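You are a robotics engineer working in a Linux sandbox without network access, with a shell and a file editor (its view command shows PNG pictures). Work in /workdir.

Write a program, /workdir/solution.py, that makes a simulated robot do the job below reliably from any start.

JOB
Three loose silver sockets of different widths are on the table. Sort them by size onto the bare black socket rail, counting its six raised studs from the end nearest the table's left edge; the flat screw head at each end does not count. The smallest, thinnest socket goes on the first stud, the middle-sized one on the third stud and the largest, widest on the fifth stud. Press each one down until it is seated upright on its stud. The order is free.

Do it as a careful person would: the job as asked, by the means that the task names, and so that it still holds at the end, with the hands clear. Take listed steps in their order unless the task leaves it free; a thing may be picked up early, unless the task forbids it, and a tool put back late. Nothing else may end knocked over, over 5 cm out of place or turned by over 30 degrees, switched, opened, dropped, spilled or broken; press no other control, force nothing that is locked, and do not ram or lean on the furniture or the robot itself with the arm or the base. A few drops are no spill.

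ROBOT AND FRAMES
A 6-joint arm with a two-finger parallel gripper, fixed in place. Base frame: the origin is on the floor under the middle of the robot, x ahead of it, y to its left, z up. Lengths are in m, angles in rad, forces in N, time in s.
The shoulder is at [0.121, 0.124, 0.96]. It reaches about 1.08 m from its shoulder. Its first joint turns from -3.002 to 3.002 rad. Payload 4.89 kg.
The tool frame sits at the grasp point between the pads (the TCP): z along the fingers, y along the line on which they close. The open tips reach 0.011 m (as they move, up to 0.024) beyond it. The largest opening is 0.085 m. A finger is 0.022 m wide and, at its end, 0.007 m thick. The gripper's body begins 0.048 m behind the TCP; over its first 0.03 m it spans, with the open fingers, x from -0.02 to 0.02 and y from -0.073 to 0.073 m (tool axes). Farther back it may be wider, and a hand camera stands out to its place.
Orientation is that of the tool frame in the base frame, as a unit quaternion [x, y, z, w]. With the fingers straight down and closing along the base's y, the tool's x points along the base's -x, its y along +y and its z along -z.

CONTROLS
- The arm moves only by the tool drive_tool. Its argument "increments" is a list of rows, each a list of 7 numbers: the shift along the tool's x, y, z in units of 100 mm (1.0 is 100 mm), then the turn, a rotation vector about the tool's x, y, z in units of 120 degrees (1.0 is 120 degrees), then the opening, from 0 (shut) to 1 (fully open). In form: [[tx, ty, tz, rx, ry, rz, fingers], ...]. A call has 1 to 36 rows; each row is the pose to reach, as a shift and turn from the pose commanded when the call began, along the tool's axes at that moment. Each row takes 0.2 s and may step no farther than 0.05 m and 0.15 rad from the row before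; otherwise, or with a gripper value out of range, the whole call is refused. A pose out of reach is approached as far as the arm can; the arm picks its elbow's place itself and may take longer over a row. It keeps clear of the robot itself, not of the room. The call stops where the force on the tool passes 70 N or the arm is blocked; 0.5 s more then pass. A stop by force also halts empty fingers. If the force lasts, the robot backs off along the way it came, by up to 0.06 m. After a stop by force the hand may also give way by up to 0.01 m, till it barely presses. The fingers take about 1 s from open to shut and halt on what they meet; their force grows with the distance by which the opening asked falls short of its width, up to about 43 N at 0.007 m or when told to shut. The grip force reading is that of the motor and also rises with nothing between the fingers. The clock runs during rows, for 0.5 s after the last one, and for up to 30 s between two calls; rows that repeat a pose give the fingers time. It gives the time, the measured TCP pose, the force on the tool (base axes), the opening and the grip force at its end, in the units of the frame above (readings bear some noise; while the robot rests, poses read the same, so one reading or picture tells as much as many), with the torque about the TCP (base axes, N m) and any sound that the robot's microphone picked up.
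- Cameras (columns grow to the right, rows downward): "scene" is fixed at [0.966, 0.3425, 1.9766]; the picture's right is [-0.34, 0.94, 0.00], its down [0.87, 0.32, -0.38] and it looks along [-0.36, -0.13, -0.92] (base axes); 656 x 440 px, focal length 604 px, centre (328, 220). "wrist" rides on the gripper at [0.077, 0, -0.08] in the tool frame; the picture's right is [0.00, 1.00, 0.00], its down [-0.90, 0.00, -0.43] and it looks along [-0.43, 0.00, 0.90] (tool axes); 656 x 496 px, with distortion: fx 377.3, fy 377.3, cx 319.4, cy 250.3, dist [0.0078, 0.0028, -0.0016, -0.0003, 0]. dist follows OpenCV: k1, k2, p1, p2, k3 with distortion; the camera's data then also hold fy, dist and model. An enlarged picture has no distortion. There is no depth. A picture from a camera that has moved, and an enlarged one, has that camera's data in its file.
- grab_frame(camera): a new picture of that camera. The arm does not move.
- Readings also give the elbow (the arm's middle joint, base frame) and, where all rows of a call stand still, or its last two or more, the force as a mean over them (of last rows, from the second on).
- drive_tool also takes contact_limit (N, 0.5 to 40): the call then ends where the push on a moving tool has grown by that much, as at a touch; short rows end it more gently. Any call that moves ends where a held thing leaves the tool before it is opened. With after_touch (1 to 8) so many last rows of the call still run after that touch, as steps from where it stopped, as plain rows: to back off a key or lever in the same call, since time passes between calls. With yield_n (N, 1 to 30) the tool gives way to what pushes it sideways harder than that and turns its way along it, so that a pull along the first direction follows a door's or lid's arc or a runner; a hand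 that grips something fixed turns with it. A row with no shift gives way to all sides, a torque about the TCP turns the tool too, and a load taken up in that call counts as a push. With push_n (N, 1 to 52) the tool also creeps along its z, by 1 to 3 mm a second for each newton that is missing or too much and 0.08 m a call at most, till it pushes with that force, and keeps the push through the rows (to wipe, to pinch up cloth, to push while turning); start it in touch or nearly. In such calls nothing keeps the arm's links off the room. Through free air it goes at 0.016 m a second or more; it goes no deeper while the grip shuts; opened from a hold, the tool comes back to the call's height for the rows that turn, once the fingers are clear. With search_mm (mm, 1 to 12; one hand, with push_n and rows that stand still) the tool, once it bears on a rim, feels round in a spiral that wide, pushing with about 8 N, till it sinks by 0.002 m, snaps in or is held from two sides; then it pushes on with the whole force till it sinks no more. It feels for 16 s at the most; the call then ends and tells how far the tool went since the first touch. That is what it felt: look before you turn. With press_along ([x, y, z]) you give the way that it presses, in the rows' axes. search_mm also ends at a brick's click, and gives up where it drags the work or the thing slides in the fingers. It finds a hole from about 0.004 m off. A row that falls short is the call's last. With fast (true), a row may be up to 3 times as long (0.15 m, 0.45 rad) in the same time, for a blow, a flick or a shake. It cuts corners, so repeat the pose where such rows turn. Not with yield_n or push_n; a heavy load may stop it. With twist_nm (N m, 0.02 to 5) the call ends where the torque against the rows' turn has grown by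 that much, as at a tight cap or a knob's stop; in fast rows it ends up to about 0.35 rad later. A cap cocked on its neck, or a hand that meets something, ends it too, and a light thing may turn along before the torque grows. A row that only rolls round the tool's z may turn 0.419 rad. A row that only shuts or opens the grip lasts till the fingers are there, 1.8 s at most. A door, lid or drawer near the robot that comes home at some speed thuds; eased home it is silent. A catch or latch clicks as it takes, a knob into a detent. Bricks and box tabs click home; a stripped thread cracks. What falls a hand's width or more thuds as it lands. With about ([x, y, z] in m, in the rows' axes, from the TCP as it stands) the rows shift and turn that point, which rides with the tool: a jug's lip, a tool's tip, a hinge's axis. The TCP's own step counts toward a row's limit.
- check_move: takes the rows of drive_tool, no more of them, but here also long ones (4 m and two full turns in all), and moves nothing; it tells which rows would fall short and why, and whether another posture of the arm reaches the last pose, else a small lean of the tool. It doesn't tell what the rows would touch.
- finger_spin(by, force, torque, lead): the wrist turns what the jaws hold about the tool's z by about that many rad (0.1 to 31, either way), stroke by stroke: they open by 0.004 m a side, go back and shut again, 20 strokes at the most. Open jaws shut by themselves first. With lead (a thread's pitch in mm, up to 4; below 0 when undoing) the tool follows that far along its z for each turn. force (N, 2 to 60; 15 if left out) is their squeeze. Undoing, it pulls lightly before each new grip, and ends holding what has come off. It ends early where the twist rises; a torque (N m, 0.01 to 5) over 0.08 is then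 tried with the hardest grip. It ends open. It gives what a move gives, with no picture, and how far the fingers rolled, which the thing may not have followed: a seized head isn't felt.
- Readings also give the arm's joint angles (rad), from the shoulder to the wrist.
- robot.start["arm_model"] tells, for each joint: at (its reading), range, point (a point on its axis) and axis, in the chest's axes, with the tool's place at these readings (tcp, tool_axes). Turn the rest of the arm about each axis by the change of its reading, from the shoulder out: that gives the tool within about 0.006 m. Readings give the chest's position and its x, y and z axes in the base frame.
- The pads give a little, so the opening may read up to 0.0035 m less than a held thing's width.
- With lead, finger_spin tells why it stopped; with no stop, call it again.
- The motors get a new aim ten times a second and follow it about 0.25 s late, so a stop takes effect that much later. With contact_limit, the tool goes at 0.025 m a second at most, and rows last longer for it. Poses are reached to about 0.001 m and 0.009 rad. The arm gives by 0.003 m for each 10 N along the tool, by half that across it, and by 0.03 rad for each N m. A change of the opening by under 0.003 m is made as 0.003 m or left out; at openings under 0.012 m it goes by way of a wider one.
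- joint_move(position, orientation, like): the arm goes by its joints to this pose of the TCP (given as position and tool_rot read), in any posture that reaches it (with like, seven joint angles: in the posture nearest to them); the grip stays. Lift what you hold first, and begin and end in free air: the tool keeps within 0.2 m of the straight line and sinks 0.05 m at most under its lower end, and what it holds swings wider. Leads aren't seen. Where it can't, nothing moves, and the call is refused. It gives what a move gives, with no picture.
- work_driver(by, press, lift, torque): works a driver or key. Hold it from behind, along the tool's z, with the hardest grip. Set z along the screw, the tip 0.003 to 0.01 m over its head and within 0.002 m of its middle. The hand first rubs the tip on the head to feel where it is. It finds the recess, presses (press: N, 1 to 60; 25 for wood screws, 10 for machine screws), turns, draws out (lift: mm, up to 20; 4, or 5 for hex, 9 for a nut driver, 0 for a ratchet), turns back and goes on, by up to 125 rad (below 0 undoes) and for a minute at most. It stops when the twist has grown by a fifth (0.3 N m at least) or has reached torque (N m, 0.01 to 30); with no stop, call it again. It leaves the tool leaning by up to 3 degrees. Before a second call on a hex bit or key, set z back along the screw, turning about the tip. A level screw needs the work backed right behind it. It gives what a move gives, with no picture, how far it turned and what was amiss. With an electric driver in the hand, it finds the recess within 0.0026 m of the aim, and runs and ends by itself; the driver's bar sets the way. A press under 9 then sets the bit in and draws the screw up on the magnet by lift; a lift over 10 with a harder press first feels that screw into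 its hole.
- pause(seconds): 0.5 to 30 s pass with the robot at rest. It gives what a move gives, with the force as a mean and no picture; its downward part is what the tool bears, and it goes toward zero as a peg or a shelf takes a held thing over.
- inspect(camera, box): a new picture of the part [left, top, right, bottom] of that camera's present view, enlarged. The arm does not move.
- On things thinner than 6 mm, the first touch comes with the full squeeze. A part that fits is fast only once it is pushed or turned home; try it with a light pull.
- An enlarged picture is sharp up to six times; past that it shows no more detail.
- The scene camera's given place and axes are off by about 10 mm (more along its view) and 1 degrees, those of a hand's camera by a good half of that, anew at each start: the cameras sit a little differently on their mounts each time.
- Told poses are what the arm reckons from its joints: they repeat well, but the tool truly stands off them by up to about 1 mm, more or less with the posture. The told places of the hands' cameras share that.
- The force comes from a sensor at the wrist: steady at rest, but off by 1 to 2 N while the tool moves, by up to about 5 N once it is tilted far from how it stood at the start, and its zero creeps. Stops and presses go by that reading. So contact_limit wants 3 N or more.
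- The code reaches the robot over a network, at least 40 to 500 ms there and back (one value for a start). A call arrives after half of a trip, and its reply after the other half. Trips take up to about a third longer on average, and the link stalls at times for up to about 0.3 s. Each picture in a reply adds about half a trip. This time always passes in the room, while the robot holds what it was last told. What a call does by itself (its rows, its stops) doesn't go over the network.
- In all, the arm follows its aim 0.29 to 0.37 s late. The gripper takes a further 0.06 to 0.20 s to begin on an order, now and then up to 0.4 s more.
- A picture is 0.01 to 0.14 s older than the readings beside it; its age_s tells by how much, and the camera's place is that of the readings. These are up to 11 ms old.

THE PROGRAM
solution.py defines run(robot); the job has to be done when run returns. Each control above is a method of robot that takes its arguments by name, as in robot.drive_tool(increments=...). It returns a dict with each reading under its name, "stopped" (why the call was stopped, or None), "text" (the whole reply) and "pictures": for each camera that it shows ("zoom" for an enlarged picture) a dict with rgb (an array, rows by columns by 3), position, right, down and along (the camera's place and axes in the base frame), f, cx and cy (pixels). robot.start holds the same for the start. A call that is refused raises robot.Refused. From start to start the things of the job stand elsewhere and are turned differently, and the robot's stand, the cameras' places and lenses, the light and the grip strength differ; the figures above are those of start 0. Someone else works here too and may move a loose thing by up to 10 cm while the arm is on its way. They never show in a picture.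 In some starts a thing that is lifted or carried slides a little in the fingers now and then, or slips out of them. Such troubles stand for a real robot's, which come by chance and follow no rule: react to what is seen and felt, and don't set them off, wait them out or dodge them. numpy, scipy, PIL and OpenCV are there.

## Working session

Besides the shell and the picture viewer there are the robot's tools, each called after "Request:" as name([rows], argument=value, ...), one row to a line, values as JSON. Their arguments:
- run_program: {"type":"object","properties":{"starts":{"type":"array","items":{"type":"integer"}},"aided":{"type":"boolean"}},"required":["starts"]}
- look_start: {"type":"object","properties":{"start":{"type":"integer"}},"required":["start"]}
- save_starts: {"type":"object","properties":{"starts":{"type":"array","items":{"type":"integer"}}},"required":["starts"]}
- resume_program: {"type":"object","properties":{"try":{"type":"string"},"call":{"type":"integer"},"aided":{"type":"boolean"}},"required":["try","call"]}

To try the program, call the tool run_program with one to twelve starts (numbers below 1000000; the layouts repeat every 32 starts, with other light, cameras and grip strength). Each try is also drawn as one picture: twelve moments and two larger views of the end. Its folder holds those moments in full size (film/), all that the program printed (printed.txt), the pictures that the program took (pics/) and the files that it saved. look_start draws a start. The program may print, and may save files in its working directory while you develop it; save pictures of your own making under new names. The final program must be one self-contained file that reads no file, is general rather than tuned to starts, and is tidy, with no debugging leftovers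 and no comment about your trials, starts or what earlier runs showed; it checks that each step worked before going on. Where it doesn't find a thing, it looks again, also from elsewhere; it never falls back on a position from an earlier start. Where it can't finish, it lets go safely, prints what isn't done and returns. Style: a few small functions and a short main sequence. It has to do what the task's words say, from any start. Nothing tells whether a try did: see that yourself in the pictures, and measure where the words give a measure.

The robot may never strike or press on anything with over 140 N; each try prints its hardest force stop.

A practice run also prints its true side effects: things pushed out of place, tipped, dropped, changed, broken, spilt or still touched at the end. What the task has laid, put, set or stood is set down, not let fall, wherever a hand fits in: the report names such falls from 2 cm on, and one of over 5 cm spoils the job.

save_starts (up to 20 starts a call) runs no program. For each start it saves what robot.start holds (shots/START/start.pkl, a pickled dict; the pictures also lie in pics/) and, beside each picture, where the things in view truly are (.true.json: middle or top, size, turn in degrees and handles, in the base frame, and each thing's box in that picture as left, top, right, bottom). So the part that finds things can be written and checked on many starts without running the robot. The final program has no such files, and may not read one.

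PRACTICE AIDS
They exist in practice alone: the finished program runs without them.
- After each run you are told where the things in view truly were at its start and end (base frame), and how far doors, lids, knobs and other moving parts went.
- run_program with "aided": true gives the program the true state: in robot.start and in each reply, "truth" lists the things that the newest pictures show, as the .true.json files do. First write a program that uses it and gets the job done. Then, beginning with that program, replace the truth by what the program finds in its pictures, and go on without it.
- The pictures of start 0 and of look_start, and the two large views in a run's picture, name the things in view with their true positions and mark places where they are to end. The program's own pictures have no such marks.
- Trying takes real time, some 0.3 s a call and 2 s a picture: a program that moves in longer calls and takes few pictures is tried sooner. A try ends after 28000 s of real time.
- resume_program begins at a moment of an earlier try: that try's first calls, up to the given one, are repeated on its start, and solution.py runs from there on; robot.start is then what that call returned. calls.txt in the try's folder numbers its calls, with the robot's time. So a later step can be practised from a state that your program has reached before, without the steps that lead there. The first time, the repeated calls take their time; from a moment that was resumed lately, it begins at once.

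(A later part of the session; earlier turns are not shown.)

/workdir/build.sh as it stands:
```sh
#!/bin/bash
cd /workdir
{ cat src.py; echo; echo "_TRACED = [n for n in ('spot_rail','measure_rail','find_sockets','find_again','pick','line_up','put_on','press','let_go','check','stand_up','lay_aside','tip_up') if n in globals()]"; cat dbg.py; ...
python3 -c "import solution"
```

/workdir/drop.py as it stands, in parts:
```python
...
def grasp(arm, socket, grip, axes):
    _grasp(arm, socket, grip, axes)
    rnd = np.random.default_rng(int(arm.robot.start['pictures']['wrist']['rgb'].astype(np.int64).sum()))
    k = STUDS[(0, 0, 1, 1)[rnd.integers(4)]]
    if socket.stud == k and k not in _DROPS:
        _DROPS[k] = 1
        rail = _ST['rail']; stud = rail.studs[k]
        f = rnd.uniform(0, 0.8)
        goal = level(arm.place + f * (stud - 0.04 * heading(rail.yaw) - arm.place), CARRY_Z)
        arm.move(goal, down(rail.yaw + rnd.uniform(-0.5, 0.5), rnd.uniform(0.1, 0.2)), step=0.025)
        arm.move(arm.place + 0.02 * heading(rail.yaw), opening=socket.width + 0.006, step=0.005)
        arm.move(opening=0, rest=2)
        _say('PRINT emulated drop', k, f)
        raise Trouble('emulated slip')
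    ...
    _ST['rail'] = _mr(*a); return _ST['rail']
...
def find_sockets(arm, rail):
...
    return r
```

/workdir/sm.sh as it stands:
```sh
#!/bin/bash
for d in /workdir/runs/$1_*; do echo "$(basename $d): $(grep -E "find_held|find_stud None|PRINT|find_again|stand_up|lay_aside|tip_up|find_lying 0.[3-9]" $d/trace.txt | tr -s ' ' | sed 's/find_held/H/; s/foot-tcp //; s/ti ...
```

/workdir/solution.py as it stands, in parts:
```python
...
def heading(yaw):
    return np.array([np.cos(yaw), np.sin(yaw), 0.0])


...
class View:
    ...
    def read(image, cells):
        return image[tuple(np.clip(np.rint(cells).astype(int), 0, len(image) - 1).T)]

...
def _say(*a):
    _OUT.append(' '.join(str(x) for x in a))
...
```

Request:
run_program(starts=[0,2,5,9,12,14,16,23], aided=true)

```text
start 0: the program ran to its end; ended at 533 s after 276 calls; force stops 0; side effects: none; picture: runs/026_start0/film.png
truly, at the start (base frame, m): socket middle [0.41, 0.359, 0.732], turned 159.0 degrees; socket stud middle [0.703, 0.446, 0.728], turned -45.0 degrees; socket middle [0.394, 0.459, 0.732], turned -93.0 degrees; socket stud middle [0.749, 0.399, 0.728], turned -45.0 degrees; socket middle [0.616, 0.406, 0.732], turned 178.0 degrees; socket stud middle [0.796, 0.352, 0.728], turned -45.0 degrees
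truly, at the end (base frame, m): socket middle [0.703, 0.446, 0.742], turned 140.0 degrees; socket stud middle [0.703, 0.446, 0.728], turned -45.0 degrees; socket middle [0.749, 0.399, 0.742], turned -135.0 degrees; socket stud middle [0.749, 0.399, 0.728], turned -45.0 degrees; socket middle [0.796, 0.352, 0.742], turned -135.0 degrees; socket stud middle [0.796, 0.352, 0.728], turned -45.0 degrees; bolt middle [0.827, 0.396, 0.729], turned -10.0 degrees; bolt middle [0.774, 0.449, 0.729], turned -35.0 degrees; air valve lever middle [0.801, 0.515, 0.927], turned to 0.0 degrees (shut 0.0, open 90.0); nut middle [0.838, 0.287, 0.724], turned -45.0 degrees; nut middle [0.862, 0.271, 0.724], turned -20.0 degrees; nut middle [0.886, 0.256, 0.724], turned 5.0 degrees; pressure knob middle [0.775, 0.606, 0.962], turned to 135.0 degrees (shut 0.0, open 270.0); hex key middle [0.99, 0.326, 0.722], turned -95.0 degrees; spanner middle [0.608, 0.566, 0.724], turned -37.0 degrees; spanner middle [0.562, 0.534, 0.723], turned -42.0 degrees
truly, parts that move: air valve lever turns from 0 (shut) to 90 (open) degrees: 0 at the start, 0 to 0 on the way, 0 at the end; pressure knob turns from 0 (shut) to 270 (open) degrees: 135 at the start, 135 to 135 on the way, 135 at the end; compressor switch turns from 0 (shut) to 90 (open) degrees: 0 at the start, 0 to 0 on the way, 0 at the end; safety valve ring slides from 0 (shut) to 8 (open) mm: -0 at the start, -0 to -0 on the way, -0 at the end; drain cock turns from 0 (shut) to 90 (open) degrees: 0 at the start, 0 to 0 on the way, 0 at the end
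Stud 5: emulated slip.
All three sockets are seated.

start 2: the program ran to its end; ended at 346 s after 187 calls; force stops 0; side effects: none; picture: runs/026_start2/film.png
truly, at the start (base frame, m): socket middle [0.191, 0.505, 0.732], turned 85.0 degrees; socket stud middle [0.232, 0.762, 0.728], turned 0.0 degrees; socket middle [0.017, 0.613, 0.732], turned -108.0 degrees; socket stud middle [0.298, 0.762, 0.728], turned 0.0 degrees; socket middle [0.278, 0.631, 0.732], turned -150.0 degrees; socket stud middle [0.364, 0.762, 0.728], turned 0.0 degrees
truly, at the end (base frame, m): socket middle [0.232, 0.762, 0.742], turned 90.0 degrees; socket stud middle [0.232, 0.762, 0.728], turned 0.0 degrees; socket middle [0.298, 0.762, 0.742], turned -90.0 degrees; socket stud middle [0.298, 0.762, 0.728], turned 0.0 degrees; socket middle [0.364, 0.762, 0.742], turned -90.0 degrees; socket stud middle [0.364, 0.762, 0.728], turned 0.0 degrees; bolt middle [0.355, 0.804, 0.729], turned 35.0 degrees; bolt middle [0.28, 0.804, 0.729], turned 10.0 degrees; air valve lever middle [0.253, 0.88, 0.927], turned to 0.0 degrees (shut 0.0, open 90.0); nut middle [0.44, 0.734, 0.724], turned 0.0 degrees; nut middle [0.468, 0.74, 0.724], turned 25.0 degrees; nut middle [0.496, 0.746, 0.724], turned 50.0 degrees; hex key middle [0.52, 0.88, 0.722], turned -50.0 degrees; pressure knob middle [0.17, 0.927, 0.962], turned to 135.0 degrees (shut 0.0, open 270.0); spanner middle [0.08, 0.78, 0.724], turned 8.0 degrees; spanner middle [0.07, 0.725, 0.723], turned 3.0 degrees
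truly, parts that move: air valve lever turns from 0 (shut) to 90 (open) degrees: 0 at the start, 0 to 0 on the way, 0 at the end; pressure knob turns from 0 (shut) to 270 (open) degrees: 135 at the start, 135 to 135 on the way, 135 at the end; drain cock turns from 0 (shut) to 90 (open) degrees: 0 at the start, 0 to 0 on the way, 0 at the end; compressor switch turns from 0 (shut) to 90 (open) degrees: 0 at the start, 0 to 0 on the way, 0 at the end; safety valve ring slides from 0 (shut) to 8 (open) mm: -0 at the start, -0 to -0 on the way, -0 at the end
Stud 5: emulated slip.
All three sockets are seated.

start 5: the program ran to its end; ended at 316 s after 186 calls; force stops 0; side effects: none; picture: runs/026_start5/film.png
truly, at the start (base frame, m): socket middle [0.161, 0.505, 0.732], turned -2.0 degrees; socket stud middle [0.232, 0.762, 0.728], turned 0.0 degrees; socket middle [0.133, 0.646, 0.732], turned 76.0 degrees; socket stud middle [0.298, 0.762, 0.728], turned 0.0 degrees; socket middle [0.198, 0.58, 0.732], turned 81.0 degrees; socket stud middle [0.364, 0.762, 0.728], turned 0.0 degrees; spanner middle [0.07, 0.725, 0.723], turned 3.0 degrees; spanner middle [0.08, 0.78, 0.724], turned 8.0 degrees; air valve lever middle [0.253, 0.88, 0.927], turned to 0.0 degrees (shut 0.0, open 90.0); compressor switch middle [0.012, 0.883, 0.908], turned to 0.0 degrees (shut 0.0, open 90.0); pressure knob middle [0.17, 0.927, 0.962], turned to 135.0 degrees (shut 0.0, open 270.0); safety valve ring middle [0.04, 0.927, 0.979], slid to -0.0 (shut 0.0, open 0.008); bolt middle [0.313, 0.815, 0.729], turned 10.0 degrees; drain cock middle [0.07, 0.881, 0.741], turned to 0.0 degrees (shut 0.0, open 90.0)
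truly, at the end (base frame, m): socket middle [0.232, 0.762, 0.742], turned 0.0 degrees; socket stud middle [0.232, 0.762, 0.728], turned 0.0 degrees; socket middle [0.298, 0.762, 0.742], turned 91.0 degrees; socket stud middle [0.298, 0.762, 0.728], turned 0.0 degrees; socket middle [0.364, 0.762, 0.742], turned 0.0 degrees; socket stud middle [0.364, 0.762, 0.728], turned 0.0 degrees; bolt middle [0.313, 0.815, 0.729], turned 10.0 degrees; air valve lever middle [0.253, 0.88, 0.927], turned to 0.0 degrees (shut 0.0, open 90.0); bolt middle [0.388, 0.815, 0.729], turned 35.0 degrees; nut middle [0.473, 0.745, 0.724], turned 0.0 degrees; nut middle [0.501, 0.751, 0.724], turned 25.0 degrees; air line plug middle [0.455, 0.866, 0.726], turned 0.0 degrees; pressure knob middle [0.17, 0.927, 0.962], turned to 135.0 degrees (shut 0.0, open 270.0); spanner middle [0.08, 0.78, 0.724], turned 8.0 degrees; spanner middle [0.07, 0.725, 0.723], turned 3.0 degrees; hex key middle [0.52, 0.88, 0.722], turned -50.0 degrees
truly, parts that move: air valve lever turns from 0 (shut) to 90 (open) degrees: 0 at the start, 0 to 0 on the way, 0 at the end; compressor switch turns from 0 (shut) to 90 (open) degrees: 0 at the start, 0 to 0 on the way, 0 at the end; pressure knob turns from 0 (shut) to 270 (open) degrees: 135 at the start, 135 to 135 on the way, 135 at the end; safety valve ring slides from 0 (shut) to 8 (open) mm: -0 at the start, -0 to -0 on the way, -0 at the end; drain cock turns from 0 (shut) to 90 (open) degrees: 0 at the start, 0 to 0 on the way, 0 at the end
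Stud 5: emulated slip.
All three sockets are seated.

start 9: the program ran to its end; ended at 317 s after 187 calls; force stops 0; side effects: none; picture: runs/026_start9/film.png
truly, at the start (base frame, m): socket middle [0.179, 0.611, 0.732], turned -104.0 degrees; socket stud middle [0.282, 0.862, 0.728], turned 0.0 degrees; socket middle [0.093, 0.766, 0.732], turned -36.0 degrees; socket stud middle [0.348, 0.862, 0.728], turned 0.0 degrees; socket middle [0.268, 0.641, 0.732], turned 94.0 degrees; socket stud middle [0.414, 0.862, 0.728], turned 0.0 degrees; spanner middle [0.12, 0.825, 0.723], turned 3.0 degrees
truly, at the end (base frame, m): socket middle [0.282, 0.862, 0.742], turned -89.0 degrees; socket stud middle [0.282, 0.862, 0.728], turned 0.0 degrees; socket middle [0.348, 0.862, 0.742], turned 5.0 degrees; socket stud middle [0.348, 0.862, 0.728], turned 0.0 degrees; socket middle [0.414, 0.862, 0.742], turned -180.0 degrees; socket stud middle [0.414, 0.862, 0.728], turned 0.0 degrees; bolt middle [0.405, 0.925, 0.729], turned 35.0 degrees; bolt middle [0.33, 0.925, 0.729], turned 10.0 degrees; air valve lever middle [0.303, 0.98, 0.927], turned to 0.0 degrees (shut 0.0, open 90.0); nut middle [0.49, 0.855, 0.724], turned 0.0 degrees; nut middle [0.518, 0.861, 0.724], turned 25.0 degrees; nut middle [0.546, 0.867, 0.724], turned 50.0 degrees; air line plug middle [0.505, 0.966, 0.726], turned 0.0 degrees; spanner middle [0.13, 0.88, 0.724], turned 8.0 degrees; hex key middle [0.57, 0.98, 0.722], turned -50.0 degrees; spanner middle [0.12, 0.825, 0.723], turned 3.0 degrees
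truly, parts that move: air valve lever turns from 0 (shut) to 90 (open) degrees: 0 at the start, 0 to 0 on the way, 0 at the end
Stud 5: emulated slip.
All three sockets are seated.

start 12: the program ran to its end; ended at 349 s after 181 calls; force stops 0; side effects: none; picture: runs/026_start12/film.png
truly, at the start (base frame, m): socket middle [0.257, 0.645, 0.732], turned 65.0 degrees; socket stud middle [0.232, 0.862, 0.728], turned 0.0 degrees; socket middle [0.075, 0.7, 0.732], turned -133.0 degrees; socket stud middle [0.298, 0.862, 0.728], turned 0.0 degrees; socket middle [0.278, 0.772, 0.732], turned -20.0 degrees; socket stud middle [0.364, 0.862, 0.728], turned 0.0 degrees; spanner middle [0.07, 0.825, 0.723], turned 3.0 degrees; spanner middle [0.08, 0.88, 0.724], turned 8.0 degrees
truly, at the end (base frame, m): socket middle [0.232, 0.862, 0.742], turned 91.0 degrees; socket stud middle [0.232, 0.862, 0.728], turned 0.0 degrees; socket middle [0.298, 0.862, 0.742], turned -90.0 degrees; socket stud middle [0.298, 0.862, 0.728], turned 0.0 degrees; socket middle [0.364, 0.862, 0.742], turned -180.0 degrees; socket stud middle [0.364, 0.862, 0.728], turned 0.0 degrees; bolt middle [0.355, 0.9, 0.729], turned 35.0 degrees; bolt middle [0.28, 0.9, 0.729], turned 10.0 degrees; nut middle [0.44, 0.83, 0.724], turned 0.0 degrees; nut middle [0.468, 0.836, 0.724], turned 25.0 degrees; nut middle [0.496, 0.842, 0.724], turned 50.0 degrees; hex key middle [0.52, 0.98, 0.722], turned -50.0 degrees; spanner middle [0.08, 0.88, 0.724], turned 8.0 degrees; spanner middle [0.07, 0.825, 0.723], turned 3.0 degrees; drain cock middle [0.07, 0.981, 0.741], turned to 0.0 degrees (shut 0.0, open 90.0); washer middle [0.6, 0.85, 0.721], turned 0.0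 degrees
truly, parts that move: drain cock turns from 0 (shut) to 90 (open) degrees: 0 at the start, 0 to 0 on the way, 0 at the end
Stud 5: emulated slip.
All three sockets are seated.

start 14: the program ran to its end; ended at 352 s after 202 calls; force stops 0; side effects: none; picture: runs/026_start14/film.png
truly, at the start (base frame, m): socket middle [0.257, 0.569, 0.732], turned -26.0 degrees; socket stud middle [0.232, 0.762, 0.728], turned 0.0 degrees; socket middle [0.213, 0.596, 0.732], turned -155.0 degrees; socket stud middle [0.298, 0.762, 0.728], turned 0.0 degrees; socket middle [0.273, 0.617, 0.732], turned 31.0 degrees; socket stud middle [0.364, 0.762, 0.728], turned 0.0 degrees; spanner middle [0.07, 0.725, 0.723], turned 3.0 degrees
truly, at the end (base frame, m): socket middle [0.232, 0.762, 0.742], turned 0.0 degrees; socket stud middle [0.232, 0.762, 0.728], turned 0.0 degrees; socket middle [0.298, 0.762, 0.742], turned -180.0 degrees; socket stud middle [0.298, 0.762, 0.728], turned 0.0 degrees; socket middle [0.364, 0.762, 0.742], turned -91.0 degrees; socket stud middle [0.364, 0.762, 0.728], turned 0.0 degrees; bolt middle [0.355, 0.836, 0.729], turned 35.0 degrees; bolt middle [0.28, 0.836, 0.729], turned 10.0 degrees; air valve lever middle [0.253, 0.88, 0.927], turned to 0.0 degrees (shut 0.0, open 90.0); nut middle [0.44, 0.766, 0.724], turned 0.0 degrees; nut middle [0.468, 0.772, 0.724], turned 25.0 degrees; nut middle [0.496, 0.778, 0.724], turned 50.0 degrees; air line plug middle [0.455, 0.866, 0.726], turned 0.0 degrees; spanner middle [0.08, 0.78, 0.724], turned 8.0 degrees; hex key middle [0.52, 0.88, 0.722], turned -50.0 degrees; spanner middle [0.07, 0.725, 0.723], turned 3.0 degrees
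truly, parts that move: air valve lever turns from 0 (shut) to 90 (open) degrees: 0 at the start, 0 to 0 on the way, 0 at the end
Stud 5: emulated slip.
All three sockets are seated.

start 16: the program ran to its end; ended at 274 s after 181 calls; force stops 0; side effects: none; picture: runs/026_start16/film.png
truly, at the start (base frame, m): socket middle [0.423, 0.341, 0.732], turned 65.0 degrees; socket stud middle [0.703, 0.445, 0.728], turned -45.0 degrees; socket middle [0.38, 0.407, 0.732], turned -70.0 degrees; socket stud middle [0.75, 0.399, 0.728], turned -45.0 degrees; socket middle [0.61, 0.383, 0.732], turned 165.0 degrees; socket stud middle [0.796, 0.352, 0.728], turned -45.0 degrees; spanner middle [0.562, 0.534, 0.723], turned -42.0 degrees; nut middle [0.863, 0.262, 0.724], turned -45.0 degrees; air valve lever middle [0.801, 0.514, 0.927], turned to 0.0 degrees (shut 0.0, open 90.0); bolt middle [0.799, 0.424, 0.729], turned -35.0 degrees; bolt middle [0.852, 0.371, 0.729], turned -10.0 degrees; nut middle [0.887, 0.246, 0.724], turned -20.0 degrees; spanner middle [0.608, 0.566, 0.724], turned -37.0 degrees
truly, at the end (base frame, m): socket middle [0.703, 0.445, 0.742], turned 46.0 degrees; socket stud middle [0.703, 0.445, 0.728], turned -45.0 degrees; socket middle [0.75, 0.399, 0.742], turned -44.0 degrees; socket stud middle [0.75, 0.399, 0.728], turned -45.0 degrees; socket middle [0.796, 0.352, 0.742], turned 45.0 degrees; socket stud middle [0.796, 0.352, 0.728], turned -45.0 degrees; bolt middle [0.799, 0.424, 0.729], turned -35.0 degrees; bolt middle [0.852, 0.371, 0.729], turned -10.0 degrees; air valve lever middle [0.801, 0.514, 0.927], turned to 0.0 degrees (shut 0.0, open 90.0); nut middle [0.863, 0.262, 0.724],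 turned -45.0 degrees; nut middle [0.887, 0.246, 0.724], turned -20.0 degrees; hex key middle [0.99, 0.325, 0.722], turned -95.0 degrees; pressure knob middle [0.776, 0.606, 0.962], turned to 135.0 degrees (shut 0.0, open 270.0); spanner middle [0.608, 0.566, 0.724], turned -37.0 degrees; spanner middle [0.562, 0.534, 0.723], turned -42.0 degrees; drain cock middle [0.672, 0.644, 0.741], turned to 0.0 degrees (shut 0.0, open 90.0)
truly, parts that move: air valve lever turns from 0 (shut) to 90 (open) degrees: 0 at the start, 0 to 0 on the way, 0 at the end; pressure knob turns from 0 (shut) to 270 (open) degrees: 135 at the start, 135 to 135 on the way, 135 at the end; compressor switch turns from 0 (shut) to 90 (open) degrees: 0 at the start, 0 to 0 on the way, 0 at the end; safety valve ring slides from 0 (shut) to 8 (open) mm: -0 at the start, -0 to -0 on the way, -0 at the end; drain cock turns from 0 (shut) to 90 (open) degrees: 0 at the start, 0 to 0 on the way, 0 at the end
Stud 5: emulated slip.
All three sockets are seated.

start 23: the program ran to its end; ended at 345 s after 180 calls; force stops 0; side effects: none; picture: runs/026_start23/film.png
truly, at the start (base frame, m): socket middle [0.514, 0.402, 0.732], turned 128.0 degrees; socket stud middle [0.774, 0.445, 0.728], turned -45.0 degrees; socket middle [0.528, 0.582, 0.732], turned -43.0 degrees; socket stud middle [0.82, 0.399, 0.728], turned -45.0 degrees; socket middle [0.65, 0.373, 0.732], turned -99.0 degrees; socket stud middle [0.867, 0.352, 0.728], turned -45.0 degrees
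truly, at the end (base frame, m): socket middle [0.774, 0.445, 0.742], turned 136.0 degrees; socket stud middle [0.774, 0.445, 0.728], turned -45.0 degrees; socket middle [0.82, 0.399, 0.742], turned -46.0 degrees; socket stud middle [0.82, 0.399, 0.728], turned -45.0 degrees; socket middle [0.867, 0.352, 0.742], turned 134.0 degrees; socket stud middle [0.867, 0.352, 0.728], turned -45.0 degrees; bolt middle [0.91, 0.408, 0.729], turned -10.0 degrees; bolt middle [0.857, 0.461, 0.729], turned -35.0 degrees; air valve lever middle [0.872, 0.514, 0.927], turned to 0.0 degrees (shut 0.0, open 90.0); nut middle [0.921, 0.298, 0.724], turned -45.0 degrees; nut middle [0.945, 0.283, 0.724], turned -20.0 degrees; nut middle [0.969, 0.267, 0.724], turned 5.0 degrees; air line plug middle [1.005, 0.361, 0.726], turned -45.0 degrees; hex key middle [1.061, 0.325, 0.722], turned -95.0 degrees; spanner middle [0.679, 0.566, 0.724], turned -37.0 degrees; spanner middle [0.633, 0.534, 0.723], turned -42.0 degrees
truly, parts that move: air valve lever turns from 0 (shut) to 90 (open) degrees: 0 at the start, 0 to 0 on the way, 0 at the end; drain cock turns from 0 (shut) to 90 (open) degrees: 0 at the start, 0 to 0 on the way, 0 at the end
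Stud 5: emulated slip.
All three sockets are seated.
```

```bash
cd /workdir; python3 - <<'E'
s=open('drop.py').read()
s=s.replace("int(abs(arm.robot.start['pictures']['wrist']['right'][2]) * 1e7) % 1000","int(arm.robot.start['pictures']['wrist']['rgb'].astype(np.int64).sum())").replace("(0, 0, 1, 2)","(0, 0, 1, 1)")
s+='''_fso = find_sockets
def find_sockets(arm, rail):
    r = _fso(arm, rail)
    rnd = np.random.default_rng(int(arm.robot.start['pictures']['wrist']['rgb'].astype(np.int64).sum()) + 1)
    if rnd.random() < 0.5:
        r[2].place = r[2].place + rnd.uniform(0.01, 0.1) * heading(rail.yaw + rnd.uniform(1.6, 4.7)); _say('PRINT emulated move')
    return r
'''
open('drop.py','w').write(s)
E
./build.sh; cat drop.py >> solution.py; python3 -c "import solution"; ./sm.sh 026 2000 | sed 's/ find_lying[^;]*;//g' | cut -c1-420
```

```text
026_start0:  H 0.60 [-0.0, -0.5, 34.3] [0.1, 0.2]; H 0.69 [-0.9, -0.7, 34.4] [0.1, 1.0];PRINT emulated drop 4 0.21582937101109625;PRINT Stud 5: emulated slip.;find_again [4];stand_up [4];lay_aside [4];tip_up [4]; H 0.69 [0.3, -0.4, 33.7] [-0.2, 0.4];OK; snaps: 25 25 35 
026_start12:  H 0.60 [-0.2, -0.1, 34.8] [0.4, 0.0]; H 0.69 [-0.3, -0.3, 34.7] [-0.2, 1.0];PRINT emulated drop 4 0.21582937101109625;PRINT Stud 5: emulated slip.;find_again [4];lay_aside [4];stand_up [4];tip_up [4]; H 0.65 [0.2, -0.5, 34.0] [-0.0, 0.4];OK; snaps: 15 25 35 
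026_start14:  H 0.61 [-0.0, 0.3, 34.9] [-0.1, 0.1]; H 0.67 [-0.1, -0.2, 33.7] [-0.0, 0.2];PRINT emulated drop 4 0.21582937101109625;PRINT Stud 5: emulated slip.;find_again [4];stand_up [4];lay_aside [4];tip_up [4]; H 0.68 [0.3, 0.2, 35.0] [0.2, 0.3];OK; snaps: 25 35 25 
026_start16:  H 0.59 [-0.0, -0.7, 34.5] [0.6, 0.1]; H 0.64 [-0.1, -0.6, 34.2] [0.5, -0.2];PRINT emulated drop 4 0.21582937101109625;PRINT Stud 5: emulated slip.;find_again [4];lay_aside [4];stand_up [4];tip_up [4]; H 0.67 [0.5, -0.6, 34.6] [-0.1, 0.2];OK; snaps: 25 35 15 
026_start2:  H 0.61 [0.3, -1.7, 34.5] [0.1, 0.0]; H 0.71 [0.2, -1.5, 34.5] [-0.3, -0.1];PRINT emulated drop 4 0.1377989046600093;PRINT Stud 5: emulated slip.;find_again [4];stand_up [4];lay_aside [4];tip_up [4]; H 0.71 [0.4, -1.3, 34.4] [0.1, -0.0];OK; snaps: 25 25 35 
026_start23:  H 0.59 [0.6, -0.7, 34.0] [0.0, -0.0]; find_stud None; H 0.62 [-0.9, -1.2, 34.1] [0.2, 0.1];PRINT emulated drop 4 0.21582937101109625;PRINT Stud 5: emulated slip.;find_again [4];lay_aside [4];stand_up [4];tip_up [4]; H 0.62 [-0.2, -0.6, 35.1] [0.1, 0.4];OK; snaps: 25 25 35 
026_start5:  H 0.62 [0.3, -0.7, 34.1] [0.3, 0.1]; find_stud None; H 0.65 [1.0, -0.1, 35.7] [-0.1, -0.2]; H 0.68 [1.0, -0.2, 37.9] [-0.3, -0.2];PRINT emulated drop 4 0.21582937101109625;PRINT Stud 5: emulated slip.;find_again [4];lay_aside [4];stand_up [4];tip_up [4]; H 0.65 [1.0, -0.1, 34.0] [0.2, -0.5];OK; snaps: 15 25 35 
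026_start9:  H 0.61 [0.1, 1.1, 33.7] [0.4, 0.0]; H 0.65 [-0.9, 1.2, 35.0] [0.1, -0.1];PRINT emulated drop 4 0.21582937101109625;PRINT Stud 5: emulated slip.;find_again [4];lay_aside [4];stand_up [4];tip_up [4]; H 0.68 [1.4, 0.7, 34.2] [-4.3, 0.5];OK; snaps: 25 35 35 
```

Request:
run_program(starts=[1,3,8,10,13,17,20,24], aided=true)

```text
start 1: the program ran to its end; ended at 636 s after 318 calls; force stops 0; side effects: none; picture: runs/027_start1/film.png
truly, at the start (base frame, m): socket middle [0.089, 0.654, 0.732], turned 8.0 degrees; socket stud middle [0.232, 0.812, 0.728], turned 0.0 degrees; socket middle [0.01, 0.729, 0.732], turned 135.0 degrees; socket stud middle [0.298, 0.812, 0.728], turned 0.0 degrees; socket middle [0.244, 0.764, 0.732], turned 151.0 degrees; socket stud middle [0.364, 0.812, 0.728], turned 0.0 degrees
truly, at the end (base frame, m): socket middle [0.232, 0.812, 0.742], turned -90.0 degrees; socket stud middle [0.232, 0.812, 0.728], turned 0.0 degrees; socket middle [0.298, 0.812, 0.742], turned 90.0 degrees; socket stud middle [0.298, 0.812, 0.728], turned 0.0 degrees; socket middle [0.364, 0.812, 0.742], turned -180.0 degrees; socket stud middle [0.364, 0.812, 0.728], turned 0.0 degrees; bolt middle [0.355, 0.887, 0.729], turned 35.0 degrees; air valve lever middle [0.253, 0.93, 0.927], turned to 0.0 degrees (shut 0.0, open 90.0); bolt middle [0.28, 0.887, 0.729], turned 10.0 degrees; nut middle [0.44, 0.817, 0.724], turned 0.0 degrees; nut middle [0.468, 0.823, 0.724], turned 25.0 degrees; nut middle [0.496, 0.829, 0.724], turned 50.0 degrees; air line plug middle [0.455, 0.916, 0.726], turned 0.0 degrees; pressure knob middle [0.17, 0.977, 0.962], turned to 135.0 degrees (shut 0.0, open 270.0); spanner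 middle [0.08, 0.83, 0.724], turned 8.0 degrees; spanner middle [0.074, 0.774, 0.723], turned 3.0 degrees
truly, parts that move: air valve lever turns from 0 (shut) to 90 (open) degrees: 0 at the start, 0 to 0 on the way, 0 at the end; pressure knob turns from 0 (shut) to 270 (open) degrees: 135 at the start, 135 to 135 on the way, 135 at the end; compressor switch turns from 0 (shut) to 90 (open) degrees: 0 at the start, 0 to 0 on the way, 0 at the end; safety valve ring slides from 0 (shut) to 8 (open) mm: -0 at the start, -0 to -0 on the way, -0 at the end; drain cock turns from 0 (shut) to 90 (open) degrees: 0 at the start, 0 to 0 on the way, 0 at the end
Stud 1: emulated slip.
Stud 5: the socket is no longer where it was.
All three sockets are seated.

start 3: the program ran to its end; ended at 304 s after 203 calls; force stops 0; side effects: none; picture: runs/027_start3/film.png
truly, at the start (base frame, m): socket middle [0.217, 0.492, 0.732], turned 98.0 degrees; socket stud middle [0.232, 0.762, 0.728], turned 0.0 degrees; socket middle [0.041, 0.575, 0.732], turned 126.0 degrees; socket stud middle [0.298, 0.762, 0.728], turned 0.0 degrees; socket middle [0.234, 0.622, 0.732], turned 118.0 degrees; socket stud middle [0.364, 0.762, 0.728], turned 0.0 degrees; spanner middle [0.07, 0.725, 0.723], turned 3.0 degrees; spanner middle [0.08, 0.78, 0.724], turned 8.0 degrees
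truly, at the end (base frame, m): socket middle [0.232, 0.762, 0.742], turned 91.0 degrees; socket stud middle [0.232, 0.762, 0.728], turned 0.0 degrees; socket middle [0.298, 0.762, 0.742], turned -89.0 degrees; socket stud middle [0.298, 0.762, 0.728], turned 0.0 degrees; socket middle [0.364, 0.762, 0.742], turned 90.0 degrees; socket stud middle [0.364, 0.762, 0.728], turned 0.0 degrees; bolt middle [0.33, 0.815, 0.729], turned 10.0 degrees; bolt middle [0.405, 0.815, 0.729], turned 35.0 degrees; air valve lever middle [0.253, 0.88, 0.927], turned to 0.0 degrees (shut 0.0, open 90.0); nut middle [0.49, 0.745, 0.724], turned 0.0 degrees; air line plug middle [0.455, 0.866, 0.726], turned 0.0 degrees; nut middle [0.518, 0.751, 0.724], turned 25.0 degrees; hex key middle [0.52, 0.88, 0.722], turned -50.0 degrees; spanner middle [0.08, 0.78, 0.724], turned 8.0 degrees; spanner middle [0.07, 0.725, 0.723], turned 3.0 degrees; drain cock middle [0.07, 0.881, 0.741], turned to 0.0 degrees (shut 0.0, open 90.0)
truly, parts that move: air valve lever turns from 0 (shut) to 90 (open) degrees: 0 at the start, 0 to 0 on the way, 0 at the end; drain cock turns from 0 (shut) to 90 (open) degrees: 0 at the start, 0 to 0 on the way, 0 at the end
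Stud 3: emulated slip.
Stud 5: the socket is no longer where it was.
All three sockets are seated.

start 8: the program ran to its end; ended at 606 s after 313 calls; force stops 0; side effects: none; picture: runs/027_start8/film.png
truly, at the start (base frame, m): socket middle [0.108, 0.603, 0.732], turned 126.0 degrees; socket stud middle [0.232, 0.812, 0.728], turned 0.0 degrees; socket middle [-0.001, 0.682, 0.732], turned -157.0 degrees; socket stud middle [0.298, 0.812, 0.728], turned 0.0 degrees; socket middle [0.245, 0.74, 0.732], turned 116.0 degrees; socket stud middle [0.364, 0.812, 0.728], turned 0.0 degrees
truly, at the end (base frame, m): socket middle [0.232, 0.812, 0.742], turned 88.0 degrees; socket stud middle [0.232, 0.812, 0.728], turned 0.0 degrees; socket middle [0.298, 0.812, 0.742], turned -180.0 degrees; socket stud middle [0.298, 0.812, 0.728], turned 0.0 degrees; socket middle [0.364, 0.812, 0.742], turned 91.0 degrees; socket stud middle [0.364, 0.812, 0.728], turned 0.0 degrees; bolt middle [0.355, 0.853, 0.729], turned 35.0 degrees; bolt middle [0.28, 0.853, 0.729], turned 10.0 degrees; air valve lever middle [0.253, 0.93, 0.927], turned to 0.0 degrees (shut 0.0, open 90.0); nut middle [0.44, 0.783, 0.724], turned 0.0 degrees; nut middle [0.468, 0.789, 0.724], turned 25.0 degrees; nut middle [0.496, 0.795, 0.724], turned 50.0 degrees; air line plug middle [0.455, 0.916, 0.726], turned 0.0 degrees; pressure knob middle [0.17, 0.977, 0.962], turned to 135.0 degrees (shut 0.0, open 270.0); spanner middle [0.08, 0.83, 0.724], turned 8.0 degrees; hex key middle [0.52, 0.93, 0.722], turned -50.0 degrees
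truly, parts that move: air valve lever turns from 0 (shut) to 90 (open) degrees: 0 at the start, 0 to 0 on the way, 0 at the end; pressure knob turns from 0 (shut) to 270 (open) degrees: 135 at the start, 135 to 135 on the way, 135 at the end; compressor switch turns from 0 (shut) to 90 (open) degrees: 0 at the start, 0 to 0 on the way, 0 at the end; safety valve ring slides from 0 (shut) to 8 (open) mm: -0 at the start, -0 to -0 on the way, -0 at the end; drain cock turns from 0 (shut) to 90 (open) degrees: 0 at the start, 0 to 0 on the way, 0 at the end
Stud 3: emulated slip.
Stud 5: the socket is no longer where it was.
All three sockets are seated.

start 10: the program ran to its end; ended at 352 s after 209 calls; force stops 0; side effects: none; picture: runs/027_start10/film.png
truly, at the start (base frame, m): socket middle [0.502, 0.307, 0.732], turned 152.0 degrees; socket stud middle [0.738, 0.41, 0.728], turned -45.0 degrees; socket middle [0.431, 0.481, 0.732], turned 119.0 degrees; socket stud middle [0.785, 0.364, 0.728], turned -45.0 degrees; socket middle [0.674, 0.403, 0.732], turned 109.0 degrees; socket stud middle [0.831, 0.317, 0.728], turned -45.0 degrees
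truly, at the end (base frame, m): socket middle [0.738, 0.41, 0.742], turned -134.0 degrees; socket stud middle [0.738, 0.41, 0.728], turned -45.0 degrees; socket middle [0.785, 0.364, 0.742], turned 135.0 degrees; socket stud middle [0.785, 0.364, 0.728], turned -45.0 degrees; socket middle [0.831, 0.317, 0.742], turned 135.0 degrees; socket stud middle [0.831, 0.317, 0.728], turned -45.0 degrees; bolt middle [0.83, 0.393, 0.729], turned -35.0 degrees; bolt middle [0.883, 0.34, 0.729], turned -10.0 degrees; air valve lever middle [0.836, 0.479, 0.927], turned to 0.0 degrees (shut 0.0, open 90.0); nut middle [0.894, 0.231, 0.724], turned -45.0 degrees; nut middle [0.918, 0.215, 0.724], turned -20.0 degrees; air line plug middle [0.969, 0.326, 0.726], turned -45.0 degrees; nut middle [0.942, 0.2, 0.724], turned 5.0 degrees; pressure knob middle [0.811, 0.571, 0.962], turned to 135.0 degrees (shut 0.0, open 270.0); hex key middle [1.025, 0.29, 0.722], turned -95.0 degrees; spanner middle [0.643, 0.531, 0.724], turned -37.0 degrees
truly, parts that move: air valve lever turns from 0 (shut) to 90 (open) degrees: 0 at the start, 0 to 0 on the way, 0 at the end; pressure knob turns from 0 (shut) to 270 (open) degrees: 135 at the start, 135 to 135 on the way, 135 at the end; compressor switch turns from 0 (shut) to 90 (open) degrees: 0 at the start, 0 to 0 on the way, 0 at the end; safety valve ring slides from 0 (shut) to 8 (open) mm: -0 at the start, -0 to -0 on the way, -0 at the end; drain cock turns from 0 (shut) to 90 (open) degrees: 0 at the start, 0 to 0 on the way, 0 at the end
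Stud 1: emulated slip.
All three sockets are seated.

start 13: the program ran to its end; ended at 551 s after 258 calls; force stops 0; side effects: none; picture: runs/027_start13/film.png
truly, at the start (base frame, m): socket middle [0.121, 0.67, 0.732], turned -75.0 degrees; socket stud middle [0.182, 0.862, 0.728], turned 0.0 degrees; socket middle [0.054, 0.685, 0.732], turned 151.0 degrees; socket stud middle [0.248, 0.862, 0.728], turned 0.0 degrees; socket middle [0.143, 0.787, 0.732], turned 85.0 degrees; socket stud middle [0.314, 0.862, 0.728], turned 0.0 degrees; air valve lever middle [0.203, 0.98, 0.927], turned to 0.0 degrees (shut 0.0, open 90.0); nut middle [0.427, 0.845, 0.724], turned 0.0 degrees
truly, at the end (base frame, m): socket middle [0.182, 0.862, 0.742], turned -91.0 degrees; socket stud middle [0.182, 0.862, 0.728], turned 0.0 degrees; socket middle [0.248, 0.862, 0.742], turned 0.0 degrees; socket stud middle [0.248, 0.862, 0.728], turned 0.0 degrees; socket middle [0.314, 0.862, 0.742], turned 90.0 degrees; socket stud middle [0.314, 0.862, 0.728], turned 0.0 degrees; bolt middle [0.267, 0.915, 0.729], turned 10.0 degrees; bolt middle [0.342, 0.915, 0.729], turned 35.0 degrees; air valve lever middle [0.203, 0.98, 0.927], turned to 0.0 degrees (shut 0.0, open 90.0); nut middle [0.427, 0.845, 0.724], turned 0.0 degrees; nut middle [0.455, 0.851, 0.724], turned 25.0 degrees; air line plug middle [0.405, 0.966, 0.726], turned 0.0 degrees; pressure knob middle [0.12, 1.027, 0.962], turned to 135.0 degrees (shut 0.0, open 270.0); hex key middle [0.47, 0.98, 0.722], turned -50.0 degrees; spanner middle [0.03, 0.827, 0.723], turned 3.0 degrees; spanner middle [0.03, 0.88, 0.724], turned 8.0 degrees
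truly, parts that move: air valve lever turns from 0 (shut) to 90 (open) degrees: 0 at the start, 0 to 0 on the way, 0 at the end; pressure knob turns from 0 (shut) to 270 (open) degrees: 135 at the start, 135 to 135 on the way, 135 at the end; drain cock turns from 0 (shut) to 90 (open) degrees: 0 at the start, 0 to 0 on the way, 0 at the end
Stud 3: emulated slip.
All three sockets are seated.

start 17: the program ran to its end; ended at 318 s after 179 calls; force stops 0; side effects: none; picture: runs/027_start17/film.png
truly, at the start (base frame, m): socket middle [0.195, 0.519, 0.732], turned -138.0 degrees; socket stud middle [0.282, 0.812, 0.728], turned 0.0 degrees; socket middle [0.07, 0.565, 0.732], turned 65.0 degrees; socket stud middle [0.348, 0.812, 0.728], turned 0.0 degrees; socket middle [0.3, 0.593, 0.732], turned -151.0 degrees; socket stud middle [0.414, 0.812, 0.728], turned 0.0 degrees; spanner middle [0.12, 0.775, 0.723], turned 3.0 degrees; spanner middle [0.13, 0.83, 0.724], turned 8.0 degrees; drain cock middle [0.12, 0.931, 0.741], turned to 0.0 degrees (shut 0.0, open 90.0); air valve lever middle [0.303, 0.93, 0.927], turned to 0.0 degrees (shut 0.0, open 90.0); bolt middle [0.378, 0.865, 0.729], turned 10.0 degrees
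truly, at the end (base frame, m): socket middle [0.282, 0.812, 0.742], turned -179.0 degrees; socket stud middle [0.282, 0.812, 0.728], turned 0.0 degrees; socket middle [0.348, 0.812, 0.742], turned -92.0 degrees; socket stud middle [0.348, 0.812, 0.728], turned 0.0 degrees; socket middle [0.414, 0.812, 0.742], turned 180.0 degrees; socket stud middle [0.414, 0.812, 0.728], turned 0.0 degrees; bolt middle [0.378, 0.865, 0.729], turned 10.0 degrees; air valve lever middle [0.303, 0.93, 0.927], turned to 0.0 degrees (shut 0.0, open 90.0); bolt middle [0.453, 0.865, 0.729], turned 35.0 degrees; nut middle [0.538, 0.795, 0.724], turned 0.0 degrees; air line plug middle [0.505, 0.916, 0.726], turned 0.0 degrees; nut middle [0.566, 0.801, 0.724], turned 25.0 degrees; spanner middle [0.13, 0.83, 0.724], turned 8.0 degrees; nut middle [0.594, 0.807, 0.724], turned 50.0 degrees; spanner middle [0.12, 0.775, 0.723], turned 3.0 degrees; hex key middle [0.57, 0.93, 0.722], turned -50.0 degrees
truly, parts that move: drain cock turns from 0 (shut) to 90 (open) degrees: 0 at the start, 0 to 0 on the way, 0 at the end; air valve lever turns from 0 (shut) to 90 (open) degrees: 0 at the start, 0 to 0 on the way, 0 at the end
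Stud 3: emulated slip.
All three sockets are seated.

start 20: the program ran to its end; ended at 338 s after 190 calls; force stops 0; side effects: none; picture: runs/027_start20/film.png
truly, at the start (base frame, m): socket middle [0.278, 0.642, 0.732], turned 149.0 degrees; socket stud middle [0.282, 0.862, 0.728], turned 0.0 degrees; socket middle [0.14, 0.719, 0.732], turned 164.0 degrees; socket stud middle [0.348, 0.862, 0.728], turned 0.0 degrees; socket middle [0.344, 0.696, 0.732], turned 146.0 degrees; socket stud middle [0.414, 0.862, 0.728], turned 0.0 degrees
truly, at the end (base frame, m): socket middle [0.282, 0.862, 0.742], turned 2.0 degrees; socket stud middle [0.282, 0.862, 0.728], turned 0.0 degrees; socket middle [0.348, 0.862, 0.742], turned -175.0 degrees; socket stud middle [0.348, 0.862, 0.728], turned 0.0 degrees; socket middle [0.414, 0.862, 0.742], turned -180.0 degrees; socket stud middle [0.414, 0.862, 0.728], turned 0.0 degrees; bolt middle [0.351, 0.915, 0.729], turned 10.0 degrees; bolt middle [0.426, 0.915, 0.729], turned 35.0 degrees; nut middle [0.511, 0.845, 0.724], turned 0.0 degrees; nut middle [0.539, 0.851, 0.724], turned 25.0 degrees; air line plug middle [0.505, 0.966, 0.726], turned 0.0 degrees; nut middle [0.567, 0.857, 0.724], turned 50.0 degrees; spanner middle [0.13, 0.88, 0.724], turned 8.0 degrees; hex key middle [0.57, 0.98, 0.722], turned -50.0 degrees; spanner middle [0.12, 0.825, 0.723], turned 3.0 degrees; drain cock middle [0.12, 0.981, 0.741], turned to 0.0 degrees (shut 0.0, open 90.0)
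truly, parts that move: drain cock turns from 0 (shut) to 90 (open) degrees: 0 at the start, 0 to 0 on the way, 0 at the end
Stud 1: emulated slip.
All three sockets are seated.

start 24: the program ran to its end; ended at 747 s after 349 calls; force stops 0; side effects: none; picture: runs/027_start24/film.png
truly, at the start (base frame, m): socket middle [0.518, 0.354, 0.732], turned -130.0 degrees; socket stud middle [0.703, 0.445, 0.728], turned -45.0 degrees; socket middle [0.459, 0.534, 0.732], turned 74.0 degrees; socket stud middle [0.75, 0.399, 0.728], turned -45.0 degrees; socket middle [0.622, 0.354, 0.732], turned -14.0 degrees; socket stud middle [0.796, 0.352, 0.728], turned -45.0 degrees; air valve lever middle [0.801, 0.514, 0.927], turned to 0.0 degrees (shut 0.0, open 90.0); nut middle [0.856, 0.269, 0.724], turned -45.0 degrees; spanner middle [0.562, 0.534, 0.723], turned -42.0 degrees; bolt middle [0.792, 0.431, 0.729], turned -35.0 degrees; nut middle [0.88, 0.253, 0.724], turned -20.0 degrees
truly, at the end (base frame, m): socket middle [0.703, 0.445, 0.742], turned -136.0 degrees; socket stud middle [0.703, 0.445, 0.728], turned -45.0 degrees; socket middle [0.75, 0.399, 0.742], turned 45.0 degrees; socket stud middle [0.75, 0.399, 0.728], turned -45.0 degrees; socket middle [0.796, 0.352, 0.742], turned -44.0 degrees; socket stud middle [0.796, 0.352, 0.728], turned -45.0 degrees; bolt middle [0.792, 0.431, 0.729], turned -35.0 degrees; bolt middle [0.845, 0.378, 0.729], turned -10.0 degrees; air valve lever middle [0.801, 0.514, 0.927], turned to 0.0 degrees (shut 0.0, open 90.0); nut middle [0.856, 0.269, 0.724], turned -45.0 degrees; nut middle [0.88, 0.253, 0.724], turned -20.0 degrees; air line plug middle [0.934, 0.361, 0.726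], turned -45.0 degrees; nut middle [0.904, 0.238, 0.724], turned 5.0 degrees; pressure knob middle [0.776, 0.606, 0.962], turned to 135.0 degrees (shut 0.0, open 270.0); spanner middle [0.608, 0.566, 0.724], turned -37.0 degrees; spanner middle [0.563, 0.53, 0.723], turned -42.0 degrees
truly, parts that move: air valve lever turns from 0 (shut) to 90 (open) degrees: 0 at the start, 0 to 0 on the way, 0 at the end; pressure knob turns from 0 (shut) to 270 (open) degrees: 135 at the start, 135 to 135 on the way, 135 at the end; compressor switch turns from 0 (shut) to 90 (open) degrees: 0 at the start, 0 to 0 on the way, 0 at the end; safety valve ring slides from 0 (shut) to 8 (open) mm: -0 at the start, -0 to -0 on the way, -0 at the end; drain cock turns from 0 (shut) to 90 (open) degrees: 0 at the start, 0 to 0 on the way, 0 at the end
Stud 3: emulated slip.
Stud 3: the socket was not found again.
All three sockets are seated.
```

```bash
cd /workdir; for s in 1 13 24 8; do echo "== $s"; awk '/emulated drop/{f=1} f' runs/027_start$s/trace.txt | grep -E "^(stand_up|lay_aside|tip_up|find_again|PRINT|put_on)|find_lying 0.(3[7-9]|[4-9])|stopped" | cut -c1-100 | tr -s ' ' | sed 's/find_lying/L/; s/, 0.7[0-9]*\] turn//' | tr '\n' ';' | cut -c1-1800; echo;  awk '/emulated drop/{f=1} f' runs/027_start$s/trace.txt | grep -o "(0.01[47], \[[^]]*\], [-0-9.]*, [1-9][0-9]*)" | uniq | head -8 | tr '\n' ' '; echo; done
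```

```text
== 1
PRINT emulated drop 0 0.3440335880639631;PRINT Stud 1: emulated slip.;put_on [2]; #70 101.5 [0.2994, 0.8128, 0.7794] [0.0, 0.1, 1.3] 0.0 {'contact_limit': 5} stopped in row 5: ;put_on [4];PRINT Stud 5: the socket is no longer where it was.;find_again [0]; L 0.48 [0.1554, 0.7666 258; L 0.52 [0.155, 0.7655 78; L 0.52 [0.1547, 0.7636 84; L 0.52 [0.0117, 0.7796 156; L 0.52 [0.1566, 0.7671 252; L 0.47 [0.1564, 0.7662 258; L 0.42 [0.5654, 0.7797 54; L 0.53 [0.1549, 0.766 258; L 0.40 [0.2171, 0.8153 354; L 0.41 [0.0222, 0.7778 132; L 0.54 [0.1542, 0.7674 258; L 0.55 [0.1541, 0.767 258; L 0.52 [0.1542, 0.7678 258;stand_up [0]; L 0.43 [0.1559, 0.7661 258;lay_aside [0]; #202 437.8 [0.317, 0.6321, 0.7493] [-0.3, 0.3, 1.6] 0.0136 {'contact_limit': 5} stopped in row; L 0.53 [0.3208, 0.6322 180;tip_up [0];lay_aside [0]; #218 479.6 [0.3168, 0.6315, 0.7457] [-0.4, 0.8, 1.1] 0.0136 {'contact_limit': 5} stopped in ro; L 0.60 [0.319, 0.6257 354;tip_up [0]; #232 511.5 [0.3187, 0.6254, 0.7456] [-1.0, -0.2, 3.0] 0.0127 {'contact_limit': 5} stopped in r;put_on [0]; #250 538.9 [0.232, 0.8124, 0.7652] [-0.7, 0.2, 1.8] 0.0124 {'contact_limit': 5} stopped in row; #261 550.7 [0.2327, 0.8128, 0.7795] [-0.2, 0.5, 1.9] 0.0 {'contact_limit': 5} stopped in row 6;find_again [4];put_on [4]; #297 610.2 [0.3647, 0.8118, 0.7685] [0.0, 0.5, 1.4] 0.0192 {'contact_limit': 5} stopped in row; #308 621.9 [0.3652, 0.8125, 0.7797] [-0.2, -0.4, 1.8] 0.0 {'contact_limit': 5} stopped in row ;PRINT All three sockets are seated.;

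(0.014, [0.155, 0.765, 0.727], -13.0, 90) (0.014, [0.319, 0.632, 0.727], 90.0, 90) (0.014, [0.318, 0.631, 0.727], -90.0, 90) 
== 13
PRINT emulated drop 2 0.5912884562689606;PRINT Stud 3: emulated slip.;put_on [4]; #89 142.1 [0.314, 0.8616, 0.7648] [-0.5, -0.9, 1.0] 0.0192 {'contact_limit': 5} stopped in row; #100 155.8 [0.3129, 0.8626, 0.779] [-0.3, -0.1, 0.5] 0.0 {'contact_limit': 5} stopped in row 6;find_again [2]; L 0.41 [0.114, 0.8185 282; L 0.38 [0.1172, 0.8187 282; L 0.52 [0.1167, 0.8195 102; L 0.46 [0.1151, 0.8132 108; L 0.41 [0.5996, 0.8473 48; L 0.47 [0.1166, 0.8126 90; L 0.44 [0.1164, 0.8118 90;stand_up [2]; L 0.55 [0.1167, 0.8192 102;lay_aside [2]; #199 440.4 [0.1171, 0.819, 0.7473] [0.9, 0.0, 2.0] 0.0375 {'contact_limit': 5} stopped in row ; #205 457.6 [0.2642, 0.6812, 0.7485] [-0.1, -0.5, 1.1] 0.0168 {'contact_limit': 5} stopped in r; L 0.46 [0.2642, 0.6827 354;tip_up [2]; #219 491.0 [0.2643, 0.6822, 0.7441] [1.2, -2.8, -0.5] 0.0168 {'contact_limit': 5} stopped in r;put_on [2]; #239 523.7 [0.2483, 0.8625, 0.7654] [0.5, -0.6, 1.9] 0.0168 {'contact_limit': 5} stopped in ro; #248 534.5 [0.248, 0.8626, 0.7791] [-0.5, 0.0, 2.0] 0.0 {'contact_limit': 5} stopped in row 5:;PRINT All three sockets are seated.;

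(0.017, [0.117, 0.819, 0.729], 10.0, 90) (0.017, [0.263, 0.682, 0.729], -90.0, 90) (0.017, [0.248, 0.862, 0.743], 0.0, 1) 
== 24
PRINT emulated drop 2 0.18109885434678816;PRINT Stud 3: emulated slip.;put_on [4]; #87 127.7 [0.797, 0.3519, 0.7652] [0.3, 0.6, 0.4] 0.0191 {'contact_limit': 5} stopped in row 7; #98 140.0 [0.7975, 0.3536, 0.7797] [0.9, 0.6, -0.3] 0.0 {'contact_limit': 5} stopped in row 6:;find_again [2]; L 0.43 [0.5321, 0.5601 108; L 0.47 [0.5203, 0.5904 294; L 0.41 [0.8291, 0.3199 336; L 0.46 [0.5343, 0.595 264; L 0.47 [0.5278, 0.5443 78; L 0.44 [0.7433, 0.3604 186;stand_up [2]; L 0.37 [0.5419, 0.5359 0;lay_aside [2]; #201 430.4 [0.5418, 0.5363, 0.7486] [0.6, -0.1, 0.6] 0.0376 {'contact_limit': 5} stopped in ro; #207 447.6 [0.6345, 0.2602, 0.7451] [-0.2, 0.2, 0.6] 0.0168 {'contact_limit': 5} stopped in ro;stand_up [2];stand_up [2];PRINT Stud 3: the socket was not found again.;find_again [2];lay_aside [2]; #263 574.1 [0.6349, 0.2595, 0.7417] [1.7, -3.8, 0.9] 0.0168 {'contact_limit': 5} stopped in ro;stand_up [2]; L 0.53 [0.6257, 0.2715 138;tip_up [2];lay_aside [2]; #279 617.4 [0.6344, 0.2599, 0.7463] [0.2, 0.1, 0.6] 0.0168 {'contact_limit': 5} stopped in row; L 0.58 [0.6357, 0.2605 132;tip_up [2];lay_aside [2]; #295 658.6 [0.635, 0.2595, 0.7463] [0.2, 0.3, 0.0] 0.0168 {'contact_limit': 5} stopped in row ; L 0.55 [0.6376, 0.2599 318;tip_up [2]; #309 692.6 [0.6376, 0.2595, 0.7445] [1.8, -3.1, 2.2] 0.0168 {'contact_limit': 5} stopped in ro;put_on [2]; #329 722.2 [0.7502, 0.3988, 0.7652] [0.5, 0.1, 0.1] 0.0172 {'contact_limit': 5} stopped in row; #339 733.0 [0.7504, 0.3985, 0.7796] [0.5, 0.4, 1.0] 0.0 {'contact_limit': 5} stopped in row 5:;PRINT All three sockets are seated.;

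(0.017, [0.539, 0.534, 0.735], -126.0, 158) (0.017, [0.632, 0.263, 0.732], 170.0, 180) (0.017, [0.631, 0.277, 0.728], 44.0, 90) (0.017, [0.634, 0.261, 0.729], -135.0, 90) (0.017, [0.637, 0.259, 0.729], 45.0, 90) (0.017, [0.755, 0.403, 0.769], 45.0, 1) (0.017, [0.749, 0.398, 0.743], 45.0, 1) 
== 8
PRINT emulated drop 2 0.30383342731624147;PRINT Stud 3: emulated slip.;put_on [4];PRINT Stud 5: the socket is no longer where it was.;find_again [2]; L 0.37 [0.2455, 0.7442 78; L 0.43 [0.0733, 0.7895 66; L 0.49 [0.0008, 0.792 156; L 0.43 [0.0748, 0.7899 72; L 0.37 [0.4091, 0.8118 24; L 0.43 [0.0233, 0.7864 132; L 0.39 [0.4606, 0.7041 240; L 0.39 [0.2977, 0.7791 54;stand_up [2];stand_up [2];stand_up [2]; L 0.38 [0.0742, 0.7873 78;lay_aside [2]; #216 464.9 [0.3155, 0.6318, 0.7489] [-0.7, 1.2, 0.5] 0.0168 {'contact_limit': 5} stopped in ro; L 0.46 [0.3113, 0.6288 168;tip_up [2]; #230 494.6 [0.3105, 0.629, 0.7458] [0.9, -1.8, -3.5] 0.0168 {'contact_limit': 5} stopped in ro;put_on [2]; #248 519.8 [0.2976, 0.8119, 0.7654] [-1.1, 0.9, 1.1] 0.0168 {'contact_limit': 5} stopped in ro; #257 528.3 [0.2984, 0.8118, 0.7795] [-0.9, 0.3, 1.8] 0.0 {'contact_limit': 5} stopped in row 5;find_again [4];put_on [4]; #294 584.3 [0.3642, 0.8116, 0.7647] [-1.3, 1.4, 0.7] 0.0192 {'contact_limit': 5} stopped in ro; #303 592.8 [0.3643, 0.812, 0.7793] [-0.6, 1.3, 1.5] 0.0 {'contact_limit': 5} stopped in row 6:;PRINT All three sockets are seated.;

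(0.017, [0.075, 0.787, 0.731], -78.0, 69) (0.017, [0.312, 0.633, 0.728], -180.0, 90) (0.017, [0.298, 0.819, 0.769], -179.0, 1) (0.017, [0.298, 0.812, 0.743], -180.0, 1) 
```

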